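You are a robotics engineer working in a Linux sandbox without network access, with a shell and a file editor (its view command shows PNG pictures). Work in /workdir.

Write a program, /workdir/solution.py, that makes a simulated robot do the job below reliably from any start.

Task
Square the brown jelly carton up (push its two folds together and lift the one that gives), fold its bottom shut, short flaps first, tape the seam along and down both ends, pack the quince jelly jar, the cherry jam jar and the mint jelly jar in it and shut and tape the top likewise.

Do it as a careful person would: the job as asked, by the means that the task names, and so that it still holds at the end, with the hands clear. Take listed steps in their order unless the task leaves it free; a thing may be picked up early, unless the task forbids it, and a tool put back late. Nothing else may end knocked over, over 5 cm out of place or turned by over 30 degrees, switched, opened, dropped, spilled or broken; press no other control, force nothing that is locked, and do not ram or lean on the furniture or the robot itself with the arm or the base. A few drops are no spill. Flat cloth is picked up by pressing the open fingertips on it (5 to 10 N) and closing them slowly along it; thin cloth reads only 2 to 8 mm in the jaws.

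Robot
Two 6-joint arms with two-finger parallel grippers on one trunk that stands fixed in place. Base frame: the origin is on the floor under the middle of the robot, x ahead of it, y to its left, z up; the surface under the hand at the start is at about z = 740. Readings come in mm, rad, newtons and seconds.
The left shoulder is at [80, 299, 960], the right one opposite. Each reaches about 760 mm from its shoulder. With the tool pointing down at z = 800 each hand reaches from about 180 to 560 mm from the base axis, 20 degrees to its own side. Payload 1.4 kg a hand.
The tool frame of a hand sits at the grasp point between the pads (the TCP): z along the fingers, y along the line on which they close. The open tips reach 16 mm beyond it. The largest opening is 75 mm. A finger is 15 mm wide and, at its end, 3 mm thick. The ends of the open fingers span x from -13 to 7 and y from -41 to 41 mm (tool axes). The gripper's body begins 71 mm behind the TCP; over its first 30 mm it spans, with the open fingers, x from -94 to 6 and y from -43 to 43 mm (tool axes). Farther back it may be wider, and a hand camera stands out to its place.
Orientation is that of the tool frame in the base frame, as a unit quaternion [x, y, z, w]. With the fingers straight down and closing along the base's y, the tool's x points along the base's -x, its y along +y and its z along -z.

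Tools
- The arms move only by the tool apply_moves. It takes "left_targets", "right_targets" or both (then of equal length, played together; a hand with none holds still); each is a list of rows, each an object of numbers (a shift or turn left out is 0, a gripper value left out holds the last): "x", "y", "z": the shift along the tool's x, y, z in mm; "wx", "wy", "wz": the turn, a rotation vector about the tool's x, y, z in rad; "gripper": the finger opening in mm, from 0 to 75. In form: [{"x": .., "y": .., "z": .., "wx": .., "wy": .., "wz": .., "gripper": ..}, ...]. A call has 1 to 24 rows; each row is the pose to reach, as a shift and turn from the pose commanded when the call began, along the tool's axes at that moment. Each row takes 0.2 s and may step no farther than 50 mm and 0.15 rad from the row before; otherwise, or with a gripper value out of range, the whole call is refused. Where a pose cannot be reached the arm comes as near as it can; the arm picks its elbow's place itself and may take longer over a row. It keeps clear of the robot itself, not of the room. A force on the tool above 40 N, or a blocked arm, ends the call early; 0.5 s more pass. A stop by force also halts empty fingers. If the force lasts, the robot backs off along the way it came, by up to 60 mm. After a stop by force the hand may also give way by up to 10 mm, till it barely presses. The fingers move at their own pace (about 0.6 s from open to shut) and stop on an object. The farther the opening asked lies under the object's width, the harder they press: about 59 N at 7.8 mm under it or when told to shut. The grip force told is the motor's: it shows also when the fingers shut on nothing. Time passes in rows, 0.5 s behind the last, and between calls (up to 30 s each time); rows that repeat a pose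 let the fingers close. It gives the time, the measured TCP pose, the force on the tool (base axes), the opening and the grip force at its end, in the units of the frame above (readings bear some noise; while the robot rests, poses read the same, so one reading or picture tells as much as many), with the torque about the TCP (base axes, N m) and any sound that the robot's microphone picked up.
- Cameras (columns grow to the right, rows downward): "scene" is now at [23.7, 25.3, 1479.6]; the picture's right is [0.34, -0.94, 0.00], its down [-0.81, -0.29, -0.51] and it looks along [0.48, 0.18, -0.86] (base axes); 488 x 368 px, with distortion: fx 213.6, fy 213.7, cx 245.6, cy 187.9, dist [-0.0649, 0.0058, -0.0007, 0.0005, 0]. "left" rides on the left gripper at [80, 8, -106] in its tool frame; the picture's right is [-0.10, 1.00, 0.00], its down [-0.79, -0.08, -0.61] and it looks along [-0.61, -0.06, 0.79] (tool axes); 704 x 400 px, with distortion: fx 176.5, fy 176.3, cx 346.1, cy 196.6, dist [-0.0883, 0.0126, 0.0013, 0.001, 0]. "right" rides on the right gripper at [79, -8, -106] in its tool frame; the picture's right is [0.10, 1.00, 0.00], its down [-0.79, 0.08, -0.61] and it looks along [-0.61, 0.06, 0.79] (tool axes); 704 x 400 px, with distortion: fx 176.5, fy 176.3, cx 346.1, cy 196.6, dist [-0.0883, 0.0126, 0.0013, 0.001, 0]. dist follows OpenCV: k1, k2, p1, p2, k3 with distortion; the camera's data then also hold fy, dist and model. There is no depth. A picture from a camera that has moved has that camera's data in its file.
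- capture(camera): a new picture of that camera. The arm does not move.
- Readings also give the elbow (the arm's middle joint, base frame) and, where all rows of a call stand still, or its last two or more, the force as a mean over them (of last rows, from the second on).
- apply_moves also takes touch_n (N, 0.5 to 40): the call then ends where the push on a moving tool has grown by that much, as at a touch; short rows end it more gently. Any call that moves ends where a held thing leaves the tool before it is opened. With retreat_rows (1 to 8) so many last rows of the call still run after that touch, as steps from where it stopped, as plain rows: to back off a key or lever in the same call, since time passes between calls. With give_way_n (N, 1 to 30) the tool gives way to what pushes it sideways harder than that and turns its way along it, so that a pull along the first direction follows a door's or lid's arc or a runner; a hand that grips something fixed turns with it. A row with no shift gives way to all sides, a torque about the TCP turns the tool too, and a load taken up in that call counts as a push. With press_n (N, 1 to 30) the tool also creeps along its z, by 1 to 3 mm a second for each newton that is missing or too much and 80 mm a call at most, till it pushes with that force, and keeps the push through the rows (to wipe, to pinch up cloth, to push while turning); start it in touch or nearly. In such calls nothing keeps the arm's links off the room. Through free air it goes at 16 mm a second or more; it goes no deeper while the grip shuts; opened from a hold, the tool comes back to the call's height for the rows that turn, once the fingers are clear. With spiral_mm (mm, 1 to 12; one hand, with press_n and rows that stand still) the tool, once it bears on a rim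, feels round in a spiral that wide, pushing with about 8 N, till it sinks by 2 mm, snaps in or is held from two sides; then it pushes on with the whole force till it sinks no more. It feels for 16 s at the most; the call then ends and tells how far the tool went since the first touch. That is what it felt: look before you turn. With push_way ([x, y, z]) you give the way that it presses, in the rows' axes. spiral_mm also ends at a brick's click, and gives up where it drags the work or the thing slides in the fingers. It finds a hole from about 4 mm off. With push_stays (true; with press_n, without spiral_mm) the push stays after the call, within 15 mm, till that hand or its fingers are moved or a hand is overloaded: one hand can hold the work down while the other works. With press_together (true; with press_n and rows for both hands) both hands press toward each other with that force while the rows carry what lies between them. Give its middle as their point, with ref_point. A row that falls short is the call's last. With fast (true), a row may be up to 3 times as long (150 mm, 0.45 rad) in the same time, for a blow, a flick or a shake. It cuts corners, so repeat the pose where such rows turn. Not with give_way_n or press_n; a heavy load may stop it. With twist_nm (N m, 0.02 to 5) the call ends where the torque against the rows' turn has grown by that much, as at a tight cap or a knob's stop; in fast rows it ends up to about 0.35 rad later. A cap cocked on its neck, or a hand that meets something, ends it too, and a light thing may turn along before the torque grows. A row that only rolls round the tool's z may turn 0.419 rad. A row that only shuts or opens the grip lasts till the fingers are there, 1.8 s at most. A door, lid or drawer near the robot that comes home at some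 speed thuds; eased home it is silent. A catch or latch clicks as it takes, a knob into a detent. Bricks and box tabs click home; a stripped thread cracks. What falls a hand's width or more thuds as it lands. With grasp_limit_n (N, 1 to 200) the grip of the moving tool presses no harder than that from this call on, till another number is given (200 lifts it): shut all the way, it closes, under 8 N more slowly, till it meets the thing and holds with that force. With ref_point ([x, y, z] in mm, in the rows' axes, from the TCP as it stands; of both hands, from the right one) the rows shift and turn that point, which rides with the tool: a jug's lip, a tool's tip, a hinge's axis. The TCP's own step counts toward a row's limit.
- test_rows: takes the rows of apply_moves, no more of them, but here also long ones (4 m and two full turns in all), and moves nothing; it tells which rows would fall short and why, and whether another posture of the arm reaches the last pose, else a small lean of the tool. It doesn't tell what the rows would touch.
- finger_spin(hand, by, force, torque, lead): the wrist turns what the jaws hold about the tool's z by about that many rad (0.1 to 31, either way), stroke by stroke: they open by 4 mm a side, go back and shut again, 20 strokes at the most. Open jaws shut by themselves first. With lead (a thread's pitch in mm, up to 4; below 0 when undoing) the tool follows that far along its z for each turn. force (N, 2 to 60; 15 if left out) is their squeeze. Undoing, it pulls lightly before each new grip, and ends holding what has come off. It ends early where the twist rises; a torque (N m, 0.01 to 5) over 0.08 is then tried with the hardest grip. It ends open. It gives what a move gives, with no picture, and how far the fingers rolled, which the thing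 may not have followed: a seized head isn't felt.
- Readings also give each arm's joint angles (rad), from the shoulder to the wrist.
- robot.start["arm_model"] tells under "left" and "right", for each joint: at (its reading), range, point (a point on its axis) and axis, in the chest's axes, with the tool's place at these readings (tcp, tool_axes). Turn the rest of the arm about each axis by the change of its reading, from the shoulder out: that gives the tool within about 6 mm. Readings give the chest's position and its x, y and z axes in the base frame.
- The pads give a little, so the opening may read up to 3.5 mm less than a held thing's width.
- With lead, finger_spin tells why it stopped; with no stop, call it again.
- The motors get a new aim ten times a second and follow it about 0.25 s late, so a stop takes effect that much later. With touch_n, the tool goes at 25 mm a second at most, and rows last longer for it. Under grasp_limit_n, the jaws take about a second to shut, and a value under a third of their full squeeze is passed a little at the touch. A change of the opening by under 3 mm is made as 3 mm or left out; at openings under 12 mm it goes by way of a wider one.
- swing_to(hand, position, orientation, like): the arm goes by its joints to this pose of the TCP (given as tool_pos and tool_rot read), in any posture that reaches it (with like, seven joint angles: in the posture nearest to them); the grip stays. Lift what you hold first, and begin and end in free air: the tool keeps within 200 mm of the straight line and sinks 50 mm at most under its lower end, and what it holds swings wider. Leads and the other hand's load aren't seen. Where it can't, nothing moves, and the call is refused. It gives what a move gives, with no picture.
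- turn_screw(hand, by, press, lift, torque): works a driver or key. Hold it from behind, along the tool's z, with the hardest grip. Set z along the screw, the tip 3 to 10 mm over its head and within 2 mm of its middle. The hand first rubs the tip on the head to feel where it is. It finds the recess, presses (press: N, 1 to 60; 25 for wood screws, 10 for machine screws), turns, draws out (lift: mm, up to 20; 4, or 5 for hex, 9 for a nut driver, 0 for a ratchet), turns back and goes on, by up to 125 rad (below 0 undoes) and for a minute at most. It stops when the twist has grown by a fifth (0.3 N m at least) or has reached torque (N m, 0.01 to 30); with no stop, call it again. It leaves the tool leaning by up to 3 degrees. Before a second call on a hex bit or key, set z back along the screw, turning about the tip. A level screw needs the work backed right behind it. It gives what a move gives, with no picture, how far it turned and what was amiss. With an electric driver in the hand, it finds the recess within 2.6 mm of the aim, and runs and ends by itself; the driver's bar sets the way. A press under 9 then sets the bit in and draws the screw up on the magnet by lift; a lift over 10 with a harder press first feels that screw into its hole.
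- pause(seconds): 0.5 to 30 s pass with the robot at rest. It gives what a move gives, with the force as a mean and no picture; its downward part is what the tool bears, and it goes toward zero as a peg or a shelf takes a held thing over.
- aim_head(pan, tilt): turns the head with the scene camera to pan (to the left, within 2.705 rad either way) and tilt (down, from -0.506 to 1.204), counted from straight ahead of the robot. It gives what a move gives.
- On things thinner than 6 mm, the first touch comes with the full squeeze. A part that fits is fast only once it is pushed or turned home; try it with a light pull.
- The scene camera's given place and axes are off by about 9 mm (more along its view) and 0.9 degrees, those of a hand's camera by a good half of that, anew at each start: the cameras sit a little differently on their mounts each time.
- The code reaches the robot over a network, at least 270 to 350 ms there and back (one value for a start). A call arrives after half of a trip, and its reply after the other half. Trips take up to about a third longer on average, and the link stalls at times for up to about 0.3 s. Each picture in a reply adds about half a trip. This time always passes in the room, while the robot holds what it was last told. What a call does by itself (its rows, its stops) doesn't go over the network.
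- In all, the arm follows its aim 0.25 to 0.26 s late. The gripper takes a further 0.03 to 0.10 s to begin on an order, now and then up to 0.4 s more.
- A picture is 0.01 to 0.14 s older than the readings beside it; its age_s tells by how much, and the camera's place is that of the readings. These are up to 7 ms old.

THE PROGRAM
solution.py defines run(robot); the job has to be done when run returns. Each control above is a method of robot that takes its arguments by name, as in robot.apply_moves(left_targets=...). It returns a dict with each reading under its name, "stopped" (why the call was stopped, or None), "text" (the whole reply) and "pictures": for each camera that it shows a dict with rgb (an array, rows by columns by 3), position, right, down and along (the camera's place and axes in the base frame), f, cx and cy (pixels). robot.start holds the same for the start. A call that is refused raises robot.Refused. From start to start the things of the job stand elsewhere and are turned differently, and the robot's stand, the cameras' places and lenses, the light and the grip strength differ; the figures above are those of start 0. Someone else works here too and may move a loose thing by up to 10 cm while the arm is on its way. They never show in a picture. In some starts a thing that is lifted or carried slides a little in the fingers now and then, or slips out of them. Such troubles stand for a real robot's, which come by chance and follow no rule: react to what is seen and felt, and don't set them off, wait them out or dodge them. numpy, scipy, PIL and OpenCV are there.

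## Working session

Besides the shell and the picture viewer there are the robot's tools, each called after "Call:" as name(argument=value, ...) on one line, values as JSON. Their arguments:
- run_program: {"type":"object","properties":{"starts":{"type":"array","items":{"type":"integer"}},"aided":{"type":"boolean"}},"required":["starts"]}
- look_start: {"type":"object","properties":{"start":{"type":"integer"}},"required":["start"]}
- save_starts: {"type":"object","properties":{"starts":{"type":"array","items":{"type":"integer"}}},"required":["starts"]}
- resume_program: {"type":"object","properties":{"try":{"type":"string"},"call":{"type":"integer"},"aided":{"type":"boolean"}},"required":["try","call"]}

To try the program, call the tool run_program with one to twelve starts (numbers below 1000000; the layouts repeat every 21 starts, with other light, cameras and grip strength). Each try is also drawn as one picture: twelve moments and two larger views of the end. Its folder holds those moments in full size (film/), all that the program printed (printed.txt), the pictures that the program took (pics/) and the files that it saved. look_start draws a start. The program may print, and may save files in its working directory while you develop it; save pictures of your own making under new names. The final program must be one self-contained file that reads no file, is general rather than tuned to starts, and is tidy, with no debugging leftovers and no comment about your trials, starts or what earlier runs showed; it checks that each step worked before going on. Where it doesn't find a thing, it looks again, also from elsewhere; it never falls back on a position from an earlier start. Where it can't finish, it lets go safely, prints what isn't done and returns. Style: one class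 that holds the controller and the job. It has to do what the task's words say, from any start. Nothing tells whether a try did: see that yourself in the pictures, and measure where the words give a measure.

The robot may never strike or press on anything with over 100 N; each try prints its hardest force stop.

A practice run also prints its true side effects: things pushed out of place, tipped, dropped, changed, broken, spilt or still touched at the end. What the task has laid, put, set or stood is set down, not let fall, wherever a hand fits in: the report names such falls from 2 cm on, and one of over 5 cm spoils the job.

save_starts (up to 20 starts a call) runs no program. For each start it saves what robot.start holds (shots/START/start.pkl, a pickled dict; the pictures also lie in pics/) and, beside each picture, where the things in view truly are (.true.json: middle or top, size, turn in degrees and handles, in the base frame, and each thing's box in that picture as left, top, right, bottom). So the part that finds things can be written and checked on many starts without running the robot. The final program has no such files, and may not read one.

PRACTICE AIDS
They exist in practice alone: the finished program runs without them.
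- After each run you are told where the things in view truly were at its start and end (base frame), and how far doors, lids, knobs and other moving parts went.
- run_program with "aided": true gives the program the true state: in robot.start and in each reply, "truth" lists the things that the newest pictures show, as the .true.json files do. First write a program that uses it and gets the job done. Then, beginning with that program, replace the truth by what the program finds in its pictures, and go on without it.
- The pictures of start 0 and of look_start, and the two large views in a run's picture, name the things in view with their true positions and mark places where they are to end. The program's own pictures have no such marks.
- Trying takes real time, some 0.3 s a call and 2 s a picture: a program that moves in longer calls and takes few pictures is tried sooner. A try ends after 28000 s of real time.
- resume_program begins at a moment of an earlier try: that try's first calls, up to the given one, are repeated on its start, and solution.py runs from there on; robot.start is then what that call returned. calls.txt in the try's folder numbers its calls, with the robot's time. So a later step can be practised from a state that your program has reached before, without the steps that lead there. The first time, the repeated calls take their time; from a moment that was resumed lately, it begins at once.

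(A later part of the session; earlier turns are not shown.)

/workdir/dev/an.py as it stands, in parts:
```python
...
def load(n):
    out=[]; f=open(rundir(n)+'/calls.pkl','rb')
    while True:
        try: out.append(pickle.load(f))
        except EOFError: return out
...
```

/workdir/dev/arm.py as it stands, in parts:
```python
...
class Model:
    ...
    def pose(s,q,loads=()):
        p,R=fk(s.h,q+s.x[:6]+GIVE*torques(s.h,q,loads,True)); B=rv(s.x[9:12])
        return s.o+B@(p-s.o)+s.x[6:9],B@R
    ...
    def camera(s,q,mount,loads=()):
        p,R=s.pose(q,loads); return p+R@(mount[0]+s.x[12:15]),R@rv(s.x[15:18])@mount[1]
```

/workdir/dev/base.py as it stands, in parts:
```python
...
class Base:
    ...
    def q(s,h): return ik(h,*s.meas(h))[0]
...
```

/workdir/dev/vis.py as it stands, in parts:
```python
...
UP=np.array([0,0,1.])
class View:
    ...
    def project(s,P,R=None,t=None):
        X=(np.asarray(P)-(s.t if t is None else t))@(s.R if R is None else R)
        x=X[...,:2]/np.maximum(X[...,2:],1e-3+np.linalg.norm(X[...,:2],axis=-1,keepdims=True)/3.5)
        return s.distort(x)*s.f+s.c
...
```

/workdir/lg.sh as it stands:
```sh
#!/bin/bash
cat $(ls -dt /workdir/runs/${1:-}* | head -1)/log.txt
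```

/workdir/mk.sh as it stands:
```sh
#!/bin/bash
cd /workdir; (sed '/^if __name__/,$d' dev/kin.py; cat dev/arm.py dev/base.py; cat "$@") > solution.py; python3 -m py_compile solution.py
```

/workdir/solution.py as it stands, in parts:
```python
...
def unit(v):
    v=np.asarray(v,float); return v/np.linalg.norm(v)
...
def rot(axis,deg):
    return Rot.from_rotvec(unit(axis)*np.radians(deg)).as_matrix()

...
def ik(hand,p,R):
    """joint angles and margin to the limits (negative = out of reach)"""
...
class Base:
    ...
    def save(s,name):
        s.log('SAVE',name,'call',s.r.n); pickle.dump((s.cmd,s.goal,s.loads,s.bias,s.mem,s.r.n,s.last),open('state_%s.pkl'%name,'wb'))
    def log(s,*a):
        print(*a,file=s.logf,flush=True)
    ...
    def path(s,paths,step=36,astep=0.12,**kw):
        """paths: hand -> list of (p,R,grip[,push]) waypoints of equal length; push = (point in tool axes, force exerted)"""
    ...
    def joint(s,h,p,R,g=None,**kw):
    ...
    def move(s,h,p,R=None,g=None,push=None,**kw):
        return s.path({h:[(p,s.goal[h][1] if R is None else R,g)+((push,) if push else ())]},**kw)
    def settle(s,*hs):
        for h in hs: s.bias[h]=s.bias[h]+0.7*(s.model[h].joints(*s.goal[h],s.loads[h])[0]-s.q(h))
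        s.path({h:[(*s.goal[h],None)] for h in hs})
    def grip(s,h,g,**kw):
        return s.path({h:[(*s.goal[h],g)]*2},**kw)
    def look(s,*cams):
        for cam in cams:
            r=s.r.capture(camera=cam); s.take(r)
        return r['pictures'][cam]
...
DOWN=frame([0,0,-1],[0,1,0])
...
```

View /workdir/tmp/m.png

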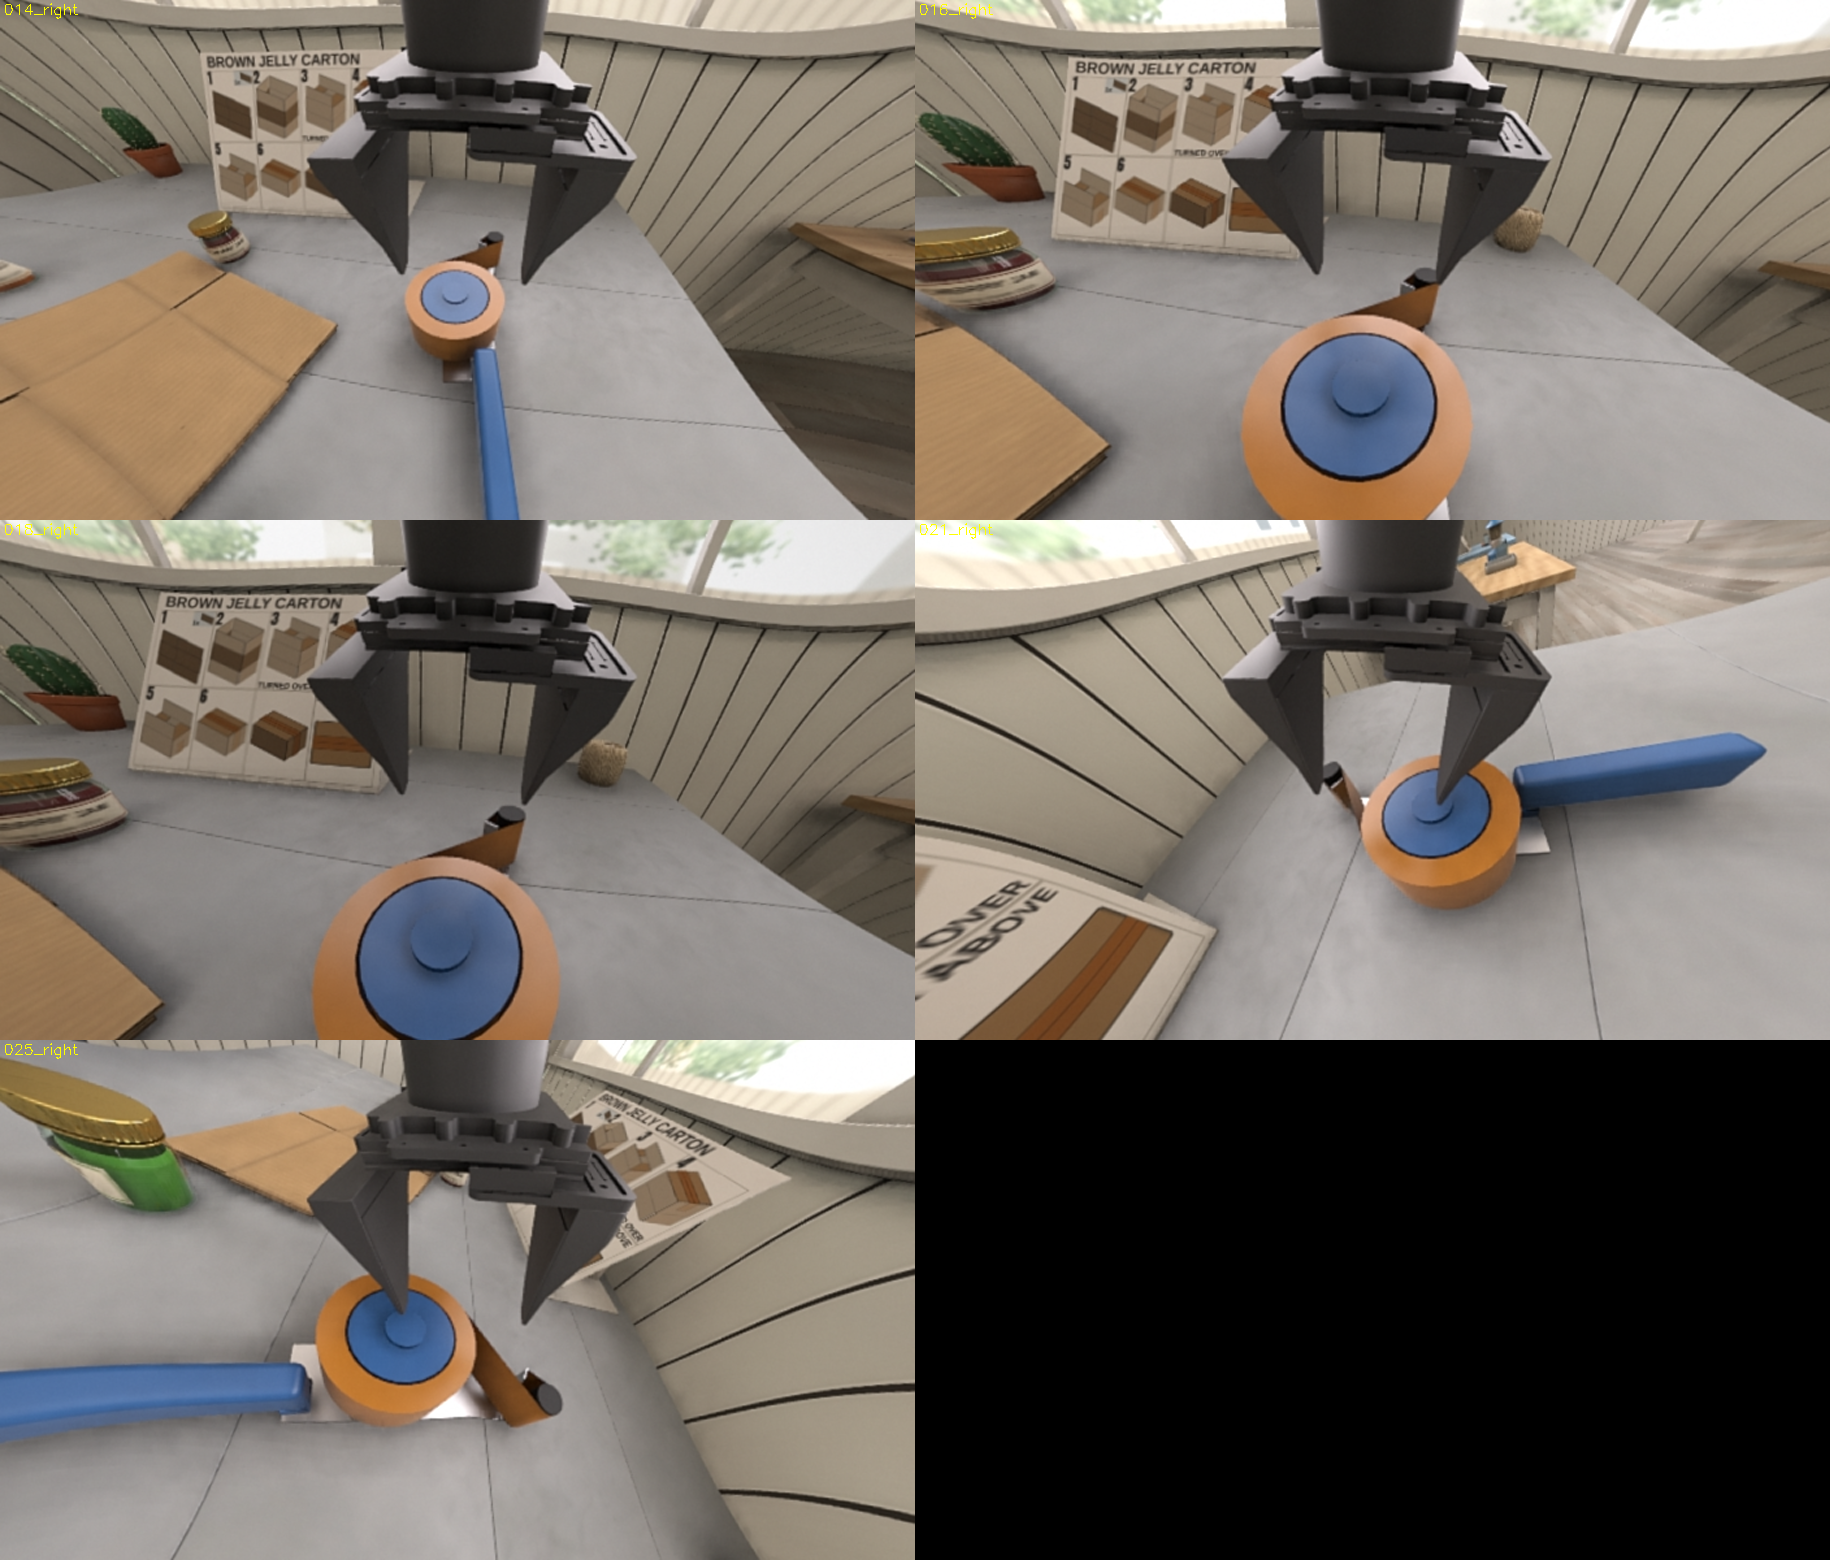

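```bash
cd /workdir && cat > dev/e6.py <<'E'
def campose(c,h,eye,target,up):
    """tool pose that puts the hand camera at eye looking at target"""
    s=1 if h=='left' else -1
    Rm=Rot.from_matrix(np.column_stack([[-0.10*s,1,0],[-.79,-.08*s,-.61],[-.61,-.06*s,.79]])).as_matrix()
    a=unit(np.array(target,float)-eye); d=np.array(up,float); d=unit(d-a*(d@a)); Rc=np.column_stack([np.cross(d,a),d,a])
    R=Rc@Rm.T; return np.array(eye)-R@[80,8*s,-106],R
def run(robot):
    c=Base(robot,6,('008','ready'))
    c.path({'left':[(c.goal['left'][0]+[0,20,150],c.goal['left'][1],0)],'right':[(c.goal['right'][0]+[0,-20,150],c.goal['right'][1],75)]})
    G=rot(UP,10); g=np.array([539,-406,769.]); R=G@DOWN; p=g+G@[-55,-17,0]
    c.joint('right',p+[0,0,110],R,75); c.look('right'); c.move('right',p-[0,0,4]); c.settle('right'); c.look('right')
    c.grip('right',0,grasp_limit_n=200); c.look('right'); c.log(c.truth.get('blue tape gun'),c.last['right_finger_force'])
    c.save('gripped')
    c.move('right',p+[0,0,60],step=15); c.look('right','scene'); c.log(c.truth.get('blue tape gun'))
    c.move('right',p+[0,0,130],step=15)
    c.joint('right',[330,-170,900],rot(UP,90)@DOWN); c.look('scene'); c.log(c.truth.get('blue tape gun'))
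    c.last=c.r.pause(seconds=1); c.log(c.last['text'])
    c.move('left',[408,209,1000])
    c.joint('left',[400,20,990],DOWN); c.look('left'); c.log(c.truth.get('blue tape gun'))
    c.move('left',[430,0,965]); c.look('left')
    c.move('left',[400,120,990])
    for eye,t in(([360,170,960],[360,20,900]),([300,130,900],[360,20,900]),([330,140,850],[360,20,900])):
        p,R=campose(c,'left',np.array(eye,float),t,[0,0,1]); c.log(p.round(),ik('left',p,R))
        if c.joint('left',p,R): c.look('left')
    c.save('held')
E
./mk.sh dev/e6.py; python3 - <<'E'
exec(open('/workdir/solution.py').read())
for eye,t in(([360,170,960],[360,20,900]),([300,130,900],[360,20,900]),([330,140,850],[360,20,900]),([280,140,920],[400,50,900]),([260,100,900],[400,60,900]),([300,160,930],[400,100,900])):
    p,R=campose(None,'left',np.array(eye,float),t,[0,0,1]); print(p.round(),R[:,2].round(2),ik('left',p,R))
E
```

```text
[360.  47. 910.] [-0.   -0.51 -0.86] (array([ 0.59612382,  0.31279412,  1.76288178,  0.74678477,  1.1365255 ,
       -0.80412593]), np.float64(0.7892152266930998))
[364.  13. 899.] [ 0.38 -0.7  -0.61] (array([ 0.64263045,  0.13126725,  2.26185855, -0.11827438,  1.23475017,
       -0.17275371]), np.float64(0.7921414494122381))
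[360.  20. 899.] [ 0.23 -0.93 -0.27] (array([ 0.46679513,  0.23361421,  2.5041206 , -0.76123017,  0.75312793,
       -0.20372482]), np.float64(0.5498793962626407))
[385.  61. 901.] [ 0.56 -0.42 -0.71] (array([0.61693026, 0.09184832, 2.21540047, 0.05374721, 1.55139921,
       0.08088071]), np.float64(0.838599532298332))
[388.  63. 899.] [ 0.76 -0.22 -0.61] (array([ 0.72763741,  0.07560083,  2.32357554, -0.119975  ,  1.92111409,
        0.38627279]), np.float64(0.7304244553948323))
[410.  94. 896.] [ 0.53 -0.32 -0.79] (array([0.5171747 , 0.17357755, 2.07909658, 0.22751289, 1.55582026,
       0.0814155 ]), np.float64(0.9749034173173103))
```

```bash
cd /workdir && python3 - <<'E'
s=open('dev/e6.py').read()
s=s.replace("(([360,170,960],[360,20,900]),([300,130,900],[360,20,900]),([330,140,850],[360,20,900]))","(([360,140,980],[360,20,970]),([300,110,920],[380,20,1000]),([350,130,900],[360,20,980]))")
open('dev/e6.py','w').write(s)
E
./mk.sh dev/e6.py; python3 - <<'E'
exec(open('/workdir/solution.py').read())
for eye,t in(([360,140,980],[360,20,970]),([300,110,920],[380,20,1000]),([350,130,900],[360,20,980])):
    p,R=campose(None,'left',np.array(eye,float),t,[0,0,1]); print(p.round(),R[:,2].round(2),ik('left',p,R))
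E
```

```text
[360.   8. 968.] [-0.   -0.74 -0.67] (array([ 0.580061  ,  0.21857453,  1.7593188 ,  0.62426856,  0.90495614,
       -0.70067461]), np.float64(0.8699561415313847))
[374.  27. 993.] [ 0.66 -0.75 -0.07] (array([ 0.61791469, -0.09113105,  2.63777074, -0.90292837,  1.34444108,
        0.08341593]), np.float64(0.41622926035188934))
[360.  22. 977.] [ 0.09 -1.   -0.03] (array([ 0.37374083,  0.1870579 ,  2.46656566, -1.0144553 ,  0.46464003,
        0.03863692]), np.float64(0.42964002828323233))
```

Call:
resume_program(try="008_start6", call=39, aided=true)

```text
start 6: the program ran to its end; ended at 110 s after 26 calls; force stops 0; side effects: porch tape gun is still touched; picture: runs/011_start6/film.png
truly, at the start (base frame, mm): quince jelly jar middle [517.0, 249.0, 776.0], turned 7.0 degrees; brown jelly carton inside top [435.0, 36.0, 818.0], turned -104.0 degrees; cherry jam jar middle [635.0, -6.0, 776.0], turned -33.0 degrees; mint jelly jar middle [336.0, -267.0, 776.0], turned -78.0 degrees; brown jelly carton back bottom flap middle [356.0, -99.0, 751.0], turned to 0.0 degrees (shut 90.0, open 0.0); brown jelly carton left bottom flap middle [404.0, 80.0, 748.0], turned to 0.0 degrees (shut 90.0, open 0.0); brown jelly carton back wall middle [442.0, -121.0, 751.0], turned to 178.0 degrees (shut 90.0, open 0.0); brown jelly carton front bottom flap middle [392.0, 46.0, 742.0], turned to 0.0 degrees (shut 90.0, open 0.0); brown jelly carton left wall middle [487.0, 59.0, 748.0], turned to 2.0 degrees (shut 90.0, open 0.0); brown jelly carton back top flap middle [528.0, -142.0, 751.0], turned to 0.0 degrees (shut 90.0, open 0.0); brown jelly carton left top flap middle [569.0, 38.0, 748.0], turned to 0.0 degrees (shut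 90.0, open 0.0); blue tape gun middle [539.0, -406.0, 769.0], turned 10.0 degrees
truly, at the end (base frame, mm): quince jelly jar middle [300.0, 559.0, 776.0], turned 7.0 degrees; brown jelly carton inside top [363.0, 66.0, 818.0], turned -90.0 degrees; blue tape gun middle [310.0, -111.0, 892.0], turned 90.0 degrees; brown jelly carton back bottom flap middle [320.0, -84.0, 751.0], turned to 0.0 degrees (shut 90.0, open 0.0); brown jelly carton right wall middle [409.0, -119.0, 744.0], turned to 2.0 degrees (shut 90.0, open 0.0); brown jelly carton back wall middle [409.0, -84.0, 751.0], turned to 178.0 degrees (shut 90.0, open 0.0); brown jelly carton right top flap middle [494.0, -118.0, 744.0], turned to -0.0 degrees (shut 90.0, open 0.0); brown jelly carton back top flap middle [498.0, -83.0, 751.0], turned to 0.0 degrees (shut 90.0, open 0.0); brown jelly carton front bottom flap middle [319.0, 66.0, 742.0], turned to 0.1 degrees (shut 90.0, open 0.0); brown jelly carton left bottom flap middle [323.0, 101.0, 748.0], turned to 0.0 degrees (shut 90.0, open 0.0); brown jelly carton left wall middle [408.0, 101.0, 748.0], turned to 2.0 degrees (shut 90.0, open 0.0); brown jelly carton left top flap middle [493.0, 102.0, 748.0], turned to -0.0 degrees (shut 90.0, open 0.0)
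truly, parts that move: brown jelly carton back bottom flap turns from 90 (shut) to 0 (open) degrees: 0 at the start, 0 to 0 on the way, 0 at the end; brown jelly carton left bottom flap turns from 90 (shut) to 0 (open) degrees: 0 at the start, 0 to 0 on the way, 0 at the end; brown jelly carton back wall turns from 90 (shut) to 0 (open) degrees: 178 at the start, 178 to 178 on the way, 178 at the end; brown jelly carton front bottom flap turns from 90 (shut) to 0 (open) degrees: 0 at the start, 0 to 0.1 on the way, 0.1 at the end; brown jelly carton left wall turns from 90 (shut) to 0 (open) degrees: 2 at the start, 2 to 2 on the way, 2 at the end; brown jelly carton back top flap turns from 90 (shut) to 0 (open) degrees: 0 at the start, 0 to 0 on the way, 0 at the end; brown jelly carton left top flap turns from 90 (shut) to 0 (open) degrees: 0 at the start, 0 to 0 on the way, -0 at the end; brown jelly carton right wall turns from 90 (shut) to 0 (open) degrees: 2 at the start, 2 to 2 on the way, 2 at the end
```

```bash
cd /workdir && ./lg.sh; ./v.py L 3 0.9 '*'
```

```text
#40 l [407 223 901] err [ 0 -1 -3] [0 0 0] F [-1  0  0] [ 0 -1 -1] g 0.0
#40 r [ 410 -241  906] err [-1  1 -2] [1 1 0] F [ 0  0 -2] [ 0  2 -1] g 74.9
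#41 r [ 488 -432  879] err [-1 -1  0] [0 0 0] F [-9  3 -2] [0 0 0] g 74.9
#43 r [ 488 -432  765] err [-1  0  3] [0 0 0] F [-1  0  1] [0 0 1] g 74.9
#44 r [ 488 -432  765] err [-1 -1  3] [0 0 0] F [-3  1  1] [0 1 2] g 74.9
#46 r [ 488 -432  765] err [-1 -1  2] [0 0 0] F [-2  0  1] [0 0 2] g 21.7
{'name': 'blue tape gun', 'centre': [545.0, -405.0, 769.0], 'size': [307.0, 125.0, 58.0], 'yaw': 10.0, 'tilt': 0, 'foot_top_z': [740.0, 798.0], 'handles': [[456.0, -439.0, 769.0]]} 49.8
SAVE gripped call 47
#48 r [ 488 -432  829] err [ -9   2 -20] [1 3 0] F [ 0  1 -5] [-1  0 -6] g 21.7
{'name': 'blue tape gun', 'centre': [537.0, -403.0, 807.0], 'size': [307.0, 125.0, 58.0], 'yaw': 10.0, 'tilt': 3, 'foot_top_z': [769.0, 845.0], 'handles': [[448.0, -437.0, 811.0]]}
#51 r [ 488 -432  899] err [ -5   1 -16] [1 3 0] F [-8  3 -7] [-1  0 -5] g 21.7
#52 r [ 330 -170  900] err [-3 -5 -8] [-2  2  0] F [-3 -1 -5] [ 0 -2 -4] g 21.7
{'name': 'blue tape gun', 'centre': [310.0, -112.0, 892.0], 'size': [307.0, 125.0, 58.0], 'yaw': 90.0, 'tilt': 3, 'foot_top_z': [855.0, 928.0], 'handles': [[327.0, -205.0, 895.0]]}
clock: 95.0
left_tool_pos: [407.6, 218.3, 893.0]
left_tool_rot: [0.036, 0.913, -0.407, 0.002]
left_ft_force: [-0.8, -0.1, -0.6]
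left_mean force: [0.12, -0.09, -0.59]
left_moment: [-0.04, 0.0, 0.01]
left_grip_width: 0.0
left_finger_force: 34.6
left_joint angles: [-0.098, 0.627, 0.0, 1.571, 1.091, 0.742, -0.243]
left_elbow: [234.2, 317.0, 1173.8]
right_tool_pos: [323.2, -172.5, 890.2]
right_tool_rot: [-0.696, 0.718, 0.005, -0.007]
right_ft_force: [-0.2, 0.1, -5.2]
right_mean force: [0.5, 0.41, -4.5]
right_moment: [-0.3, -0.06, 0.01]
right_grip_width: 21.7
right_finger_force: 49.8
right_joint angles: [0.571, 0.237, 0.0, 1.922, 0.998, 1.564, -0.967]
right_elbow: [129.1, -256.0, 1217.1]
chest position: [-0.0, -0.1, 960.1]
chest axes: [[1.0, 0.0, 0.0], [0.0, 1.0, 0.0], [0.0, 0.0, 1.0]]
head pan, tilt: [-0.002, 1.0]
#55 l [ 408  209 1000] err [ 1  4 -5] [0 0 0] F [-6 -3 -3] [0 0 0] g 0.0
UNREACHABLE left [400, 20, 990] [0.64109753 1.03849665 0.2453698  1.87198328 1.60181347 0.54410535]
{'name': 'blue tape gun', 'centre': [310.0, -112.0, 892.0], 'size': [307.0, 125.0, 58.0], 'yaw': 90.0, 'tilt': 3, 'foot_top_z': [856.0, 928.0], 'handles': [[327.0, -205.0, 895.0]]}
#57 l [430   0 965] err [ 0  2 -1] [0 0 0] F [-6  1  0] [-1  1  1] g 0.0
#59 l [400 120 990] err [ 3  0 -3] [0 0 0] F [4 1 0] [ 1 -1 -1] g 0.0
[360.   8. 968.] (array([ 0.580061  ,  0.21857453,  1.7593188 ,  0.62426856,  0.90495614,
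       -0.70067461]), np.float64(0.8699561415313847))
#60 l [360   8 968] err [ 2  0 -2] [0 1 0] F [-2  0 -2] [0 0 0] g 0.0
[374.  27. 993.] (array([ 0.61791469, -0.09113105,  2.63777074, -0.90292837,  1.34444108,
        0.08341593]), np.float64(0.41622926035188934))
#62 l [374  27 993] err [ 3 -1 -4] [1 0 0] F [0 1 1] [ 4 -4 -2] g 0.0
[360.  22. 977.] (array([ 0.37374083,  0.1870579 ,  2.46656566, -1.0144553 ,  0.46464003,
        0.03863692]), np.float64(0.42964002828323233))
#64 l [360  22 977] err [0 0 0] [0 0 0] F [-3  0  0] [0 0 0] g 0.0
SAVE held call 65
/workdir/runs/011_start6 12 (1440, 1902, 3)
```

View /workdir/tmp/m.png

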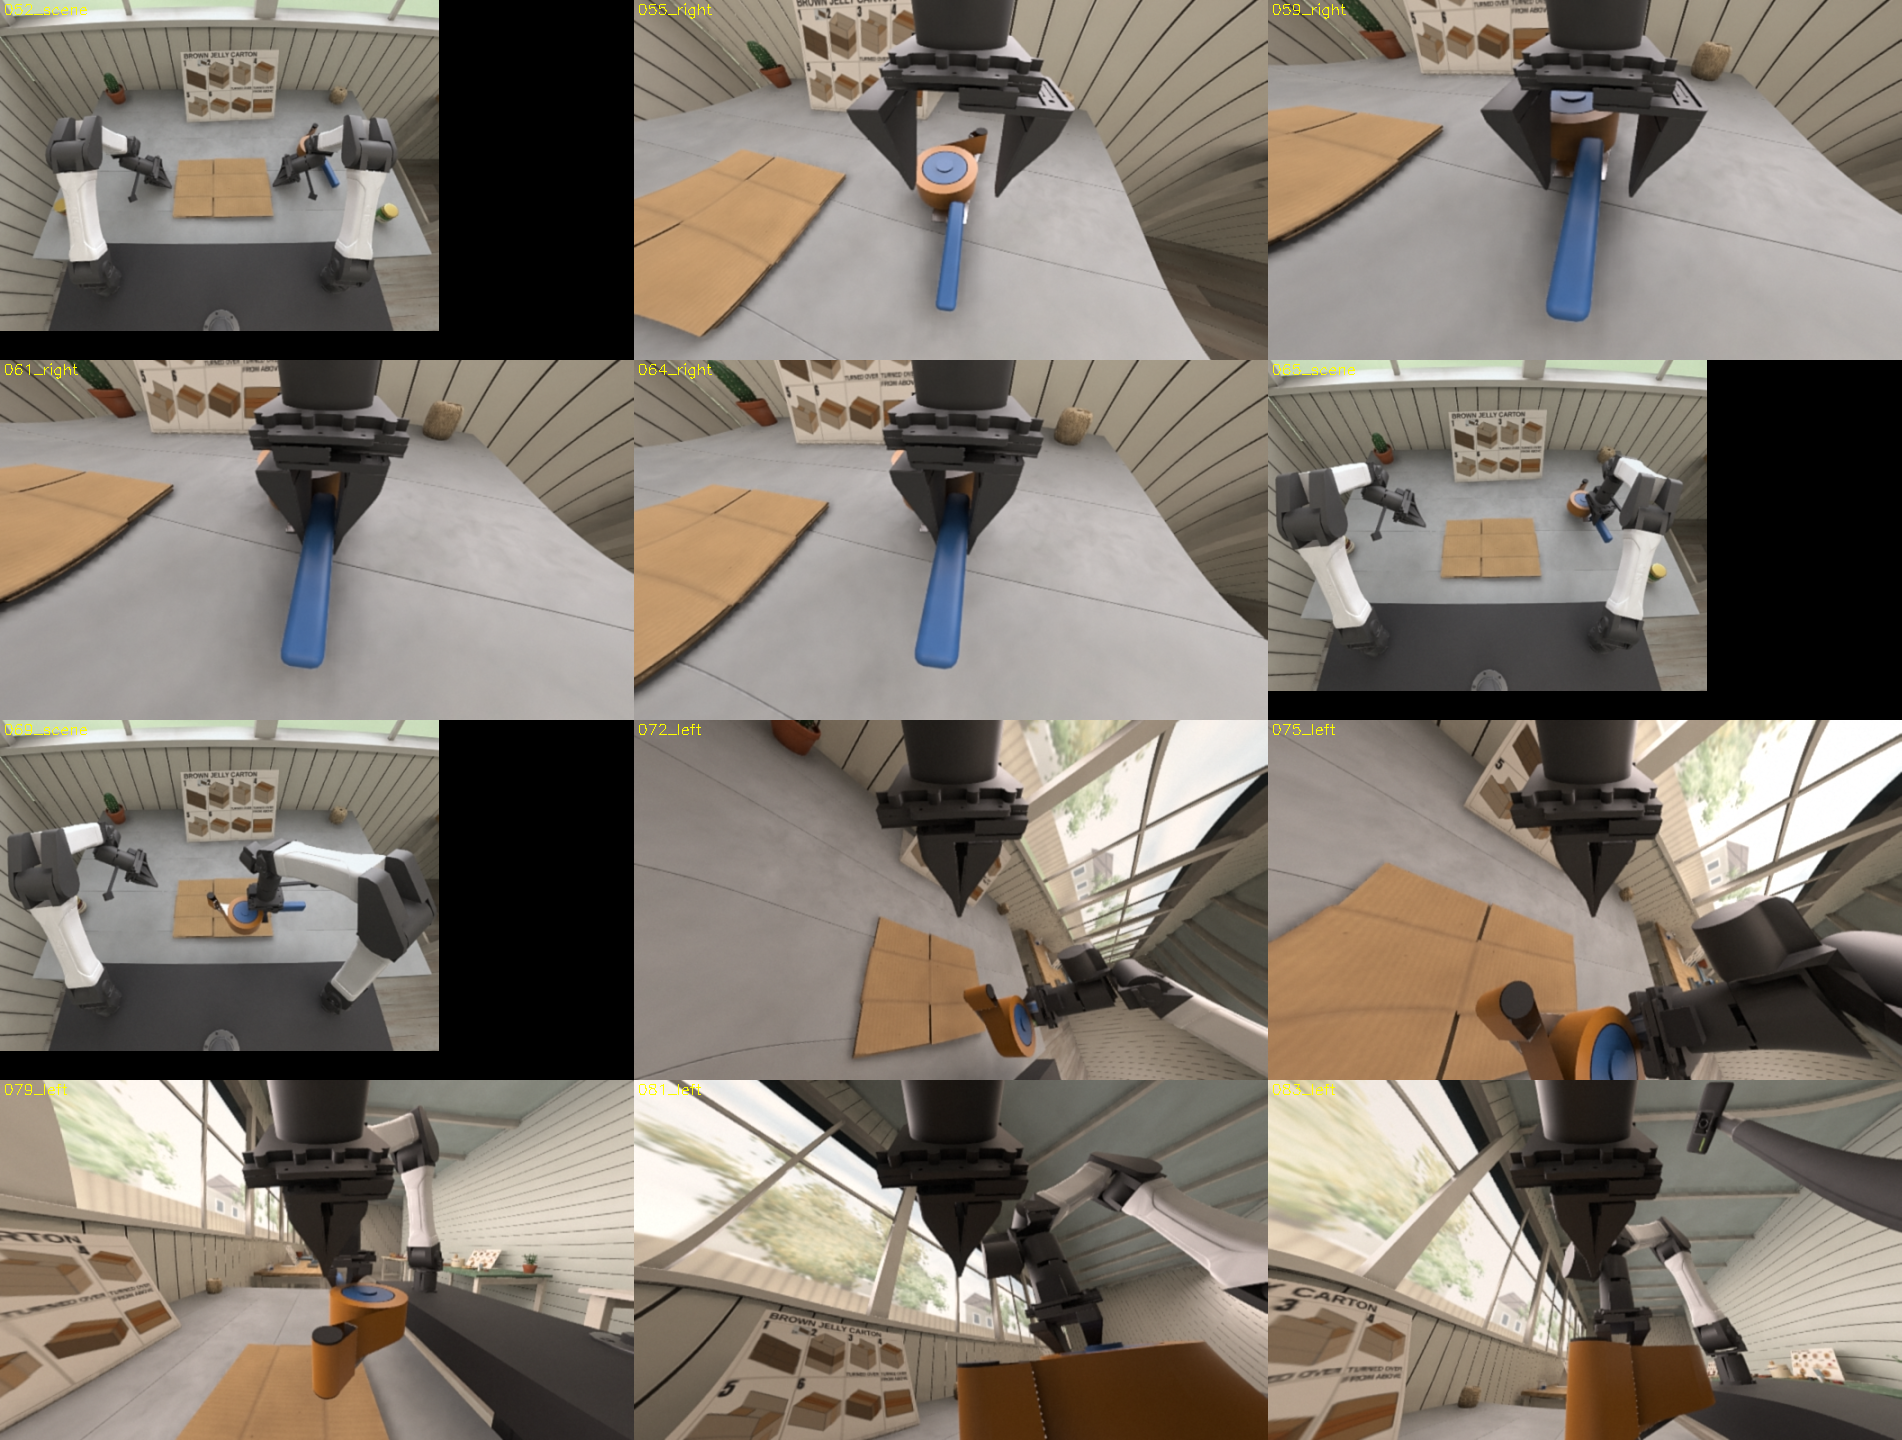

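```bash
cd /workdir && ./v.py L 2 4 075:200,250,420,400 079:290,220,510,370 081:330,250,550,400 083:310,250,530,400
```

```text
/workdir/runs/011_start6 4 (1200, 1760, 3)
```

View /workdir/tmp/m.png

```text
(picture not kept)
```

```bash
cd /workdir && cat dev/an.py dev/calib.py dev/calib3.py
```

```text
import sys,pickle,glob,numpy as np
sys.path.insert(0,'/workdir/dev')
from kin import *
np.set_printoptions(precision=3,suppress=True,linewidth=170)
def rundir(n):
    return sorted(glob.glob('/workdir/runs/%s*'%n))[-1] if n!='L' else sorted(glob.glob('/workdir/runs/*'),key=lambda x:int(x.split('/')[-1].split('_')[0]))[-1]
def load(n):
    out=[]; f=open(rundir(n)+'/calls.pkl','rb')
    while True:
        try: out.append(pickle.load(f))
        except EOFError: return out
def jac(m,q):
    p0,R0=fk_model(m,q); J=[]
    for i in(0,1,3,4,5,6):
        d=np.array(q,float); d[i]+=1e-5; p,R=fk_model(m,d)
        J.append(np.r_[(p-p0)/1000,Rot.from_matrix(R@R0.T).as_rotvec()]/1e-5)
    return np.array(J).T
def pose(r,h): return np.array(r[h+'_tool_pos']),Rot.from_quat(r[h+'_tool_rot']).as_matrix()
import sys; sys.path.insert(0,'/workdir/dev')
from an import *
exec(open('/workdir/dev/vis.py').read())
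def outline(v,pan):
    P=[];T=[];E=[];N=[]
    for O,A,B in pan:
        n=unit(np.cross(A,B))
        for o,a,e in((O,A,-B),(O+B,A,B),(O,B,-A),(O+A,B,A)):
            k=int(np.linalg.norm(a)/7); s=(np.arange(k)+.5)/k
            P.append(o+s[:,None]*a); T+=[unit(a)]*k; E+=[unit(e)]*k; N+=[n]*k
    P=np.vstack(P);T=np.array(T);E=np.array(E);N=np.array(N)
    uv=v.project(P); t=v.project(P+T)-uv; t/=np.linalg.norm(t,axis=1,keepdims=True); n=t[:,::-1]*[1,-1]
    n*=np.sign(((v.project(P+E)-uv)*n).sum(1))[:,None]
    P=P+1.5*N*np.sign(((v.project(P+N)-uv)*n).sum(1))[:,None]; uv=v.project(P)
    ok=v.inside(uv,6)
    for d in(0.7,4): ok&=np.isinf(hits(pan,v.t,v.rays(uv+d*n)).min(1))
    return P[ok],uv[ok],n[ok]
def fit(v,pan,draw=None):
    R0,t0=v.R.copy(),v.t.copy(); x=np.zeros(6)
    for rng in(28,16,8,4,3):
        P,uv,n=outline(v,pan)
        s=np.arange(-rng-3,rng+3.1,0.5); S=uv[:,None]+s[None,:,None]*n[:,None]
        w=v.sample(v.warm,S); L=v.sample(v.lum,S); o=v.sample(v.opp,S)
        br=np.clip(w/0.5,0,1)
        g=np.where((L[:,12:]>np.log(65))&(w[:,:-12]>0.45)&(w[:,12:]<0.25),(o[:,4:-8]-o[:,8:-4]),0)
        k=g.argmax(1); best=g.max(1); i=np.arange(len(k)); km=np.clip(k,1,g.shape[1]-2)
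        den=g[i,km-1]-2*g[i,km]+g[i,km+1]; sub=np.where(den<-1e-6,0.5*(g[i,km-1]-g[i,km+1])/np.minimum(den,-1e-6),0).clip(-1,1)
        ok=best>8; m=uv+(s[k+6]+sub*0.5)[:,None]*n
        P,m,n=P[ok],m[ok],n[ok]
        if len(P)<20: return None
        def res(x): 
            R=Rot.from_rotvec(x[3:]/200).as_matrix()@R0
            return np.r_[((v.project(P,R,t0+x[:3])-m)*n).sum(1),x/30]
        r=least_squares(res,x,loss='cauchy',f_scale=max(rng/6,0.5)); x=r.x
        v.R=Rot.from_rotvec(x[3:]/200).as_matrix()@R0; v.t=t0+x[:3]
    e=res(x)[:-6]; J=r.jac; sd=np.sqrt(np.diag(np.linalg.inv(J.T@J)))*0.5
    return x,np.median(np.abs(e)),(np.abs(e)<1).sum(),sd,m
def world(pan,R,t):
    out=pan@R.T; out[:,0]+=t; return out
if __name__=='__main__':
  out={}
  for run in sys.argv[1:]:
    C=load(run); T={}
    for n,k,r in C:
        for t in r.get('truth',[]): T[t['name'].replace('brown jelly carton ','')]=t
    loc={'back bottom flap':(150,-88.5),'back top flap':(150,88.5),'front bottom flap':(0,-88.5),'left bottom flap':(-35,-84.75),'left top flap':(-35,84.75),'left wall':(-35,0),'back wall':(150,0),'right wall':(185,0),'front top flap':(0,88.5),'right bottom flap':(185,-84.75)}
    A=np.array([loc[k] for k in loc if k in T]); B=np.array([T[k]['centre'][:2] for k in loc if k in T])
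    f=lambda x:(A@rot(UP,x[2])[:2,:2].T+x[:2]-B).ravel()
    x=least_squares(f,[450,0,T['inside']['yaw']]).x; print(x)
    pan=world(carton_panels(2.4,np.zeros(8)),rot(UP,x[2]),np.r_[x[:2],740])
    rows=[]; last=C[0][2]
    for n,k,r in C[1:]:
        if n!='capture': last=r; continue
        h=k['camera']; v=View(r['pictures'][h]); R0,t0=v.R.copy(),v.t.copy(); o=fit(v,pan)
        if o is None: continue
        if h=='scene': print('scene',o[0][:3],np.degrees(o[0][3:]/200),o[1:3]); continue
        p,R=pose(last,h); dR=v.R@R0.T; tip=v.t+dR@(p-t0)
        rows.append(dict(h=h,q=ik(h,p,R)[0],p=p,R=R,dR=dR,dt=v.t-t0,t0=t0,R0=R0,sd=o[3],n=o[2],e=o[1],rgb=v.rgb))
        if len(rows)%4==0: print(h,'q',rows[-1]['q'].round(1),'dtcp',(tip-p).round(1),'drot',np.degrees(o[0][3:]/200).round(1),'e %.2f n %d'%o[1:3],'sd',o[3].max().round(1))
    out[run]=rows
  pickle.dump(out,open('/workdir/tmp/calib.pkl','wb'))
import sys,json; sys.path.insert(0,'/workdir/dev')
from an import *
exec(open('/workdir/dev/arm.py').read())
from scipy.optimize import least_squares
D=pickle.load(open('/workdir/tmp/calib.pkl','rb')); out={}
SD=np.r_[[.035]*6,[5]*3,[.02]*3,[6]*3,[.008]*3]
for run,rows in D.items():
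  for h in('left','right'):
    rs=[r for r in rows if r['h']==h and r['sd'].max()<4 and r['e']<0.45]
    mount=(rs[0]['R'].T@(rs[0]['t0']-rs[0]['p']),rs[0]['R'].T@rs[0]['R0'])
    def res(x):
        M=Model(h,x*SD); out=[]
        for r in rs:
            t,Rc=M.camera(r['q'],mount); dR=Rot.from_matrix(r['dR']@r['R0']@Rc.T).as_rotvec()
            out+=[r['t0']+r['dt']-t+np.cross(dR,np.array([450,0,750])-t),np.degrees(dR)*3]
        return np.r_[np.concatenate(out),x]
    o=least_squares(res,np.zeros(18),loss='soft_l1',f_scale=2); e=o.fun[:-18].reshape(-1,6); x=o.x*SD
    print(run,h,'rms mm %.1f deg %.2f'%(np.sqrt((e[:,:3]**2).mean()),np.sqrt((e[:,3:]**2).mean())/3),np.degrees(x[:6]).round(1),x[6:9].round(1),np.degrees(x[9:12]).round(1),x[12:15].round(1),np.degrees(x[15:]).round(1),mount[0].round(1))
    out.setdefault(run.split('start')[1],{})[h]=x.tolist()
json.dump(out,open('/workdir/dev/cal.json','w'))
q=np.array([.3,.4,1.5,1,1.2,.5])
for h in('left','right'):
    p,R,O,A=axes(h,q)
    print(np.abs(np.array([Rot.from_matrix(fk(h,q+1e-5*e)[1]@R.T).as_rotvec()/1e-5 for e in np.eye(6)])-A).max())
```

```bash
cd /workdir && cat > dev/vw.py <<'E'
import sys,json; sys.path.insert(0,'/workdir/dev')
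from an import *
exec(open('/workdir/dev/arm.py').read()); exec(open('/workdir/dev/vis.py').read())
def views(run,cal='6'):
    x=json.load(open('/workdir/dev/cal.json'))[cal]; M={h:Model(h,x[h]) for h in x}; out=[]; last=None
    for n,k,r in load(run):
        if 'left_tool_pos' in r: last=r
        if n!='capture': continue
        h=k['camera']; v=View(r['pictures'][h]); v.cam=h; v.truth={t['name'].replace('brown jelly carton ',''):t for t in r.get('truth',[])}
        if last:
            v.q={a:ik(a,*pose(last,a))[0] for a in M}; v.M=M
            if h!='scene':
                p,R=pose(last,h); v.t,v.R=M[h].camera(v.q[h],(R.T@(v.t-p),R.T@v.R))
        out.append(v)
    return out
def rectify(v,o,A,B,xr,yr,s=4,grid=10):
    X,Y=np.meshgrid(np.arange(xr[0],xr[1],1/s),np.arange(yr[1],yr[0],-1/s))
    uv=v.project(o+X[...,None]*A+Y[...,None]*B).astype(np.float32)
    im=cv2.remap(v.rgb[...,::-1].copy(),uv[...,0],uv[...,1],cv2.INTER_CUBIC)
    for x in range(xr[0],xr[1],grid):
        for y in range(yr[0],yr[1],grid): cv2.circle(im,(int((x-xr[0])*s),int((yr[1]-y)*s)),1,(0,255,0),-1)
        if x%(2*grid)==0: cv2.putText(im,str(x),(int((x-xr[0])*s)-8,12),0,.4,(0,255,255),1)
    for y in range(yr[0],yr[1],2*grid): cv2.putText(im,str(y),(0,int((yr[1]-y)*s)+4),0,.4,(0,255,255),1)
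    return im
E
python3 - <<'E'
exec(open('/workdir/dev/vw.py').read())
V=views('011')
print([v.cam for v in V])
ims=[]
G=rot(UP,10); 
ims.append(rectify(V[0],np.array([539,-406,793.]),G[:,0],G[:,1],(-170,170),(-80,80)))
ims.append(rectify(V[1],np.array([539,-406,785.]),G[:,0],G[:,1],(-170,170),(-80,80)))
v=V[7]; G=rot([1,0,0],-2.5)@rot([0,1,0],1.5)@rot(UP,90)
ims.append(rectify(v,np.array([310,-111.5,892.])+24*G[:,2],G[:,0],G[:,1],(-170,170),(-80,80)))
cv2.imwrite('tmp/m.png',np.vstack(ims))
print(v.M['right'].pose(v.q['right'],[((-70,0,0),[0,0,-4.5])]))
E
```

```text
['right', 'right', 'right', 'right', 'scene', 'scene', 'left', 'left', 'left', 'left', 'left']
(array([ 326.93 , -174.925,  891.49 ]), array([[-0.   , -1.   , -0.026],
       [-0.999,  0.001, -0.041],
       [ 0.041,  0.026, -0.999]]))
```

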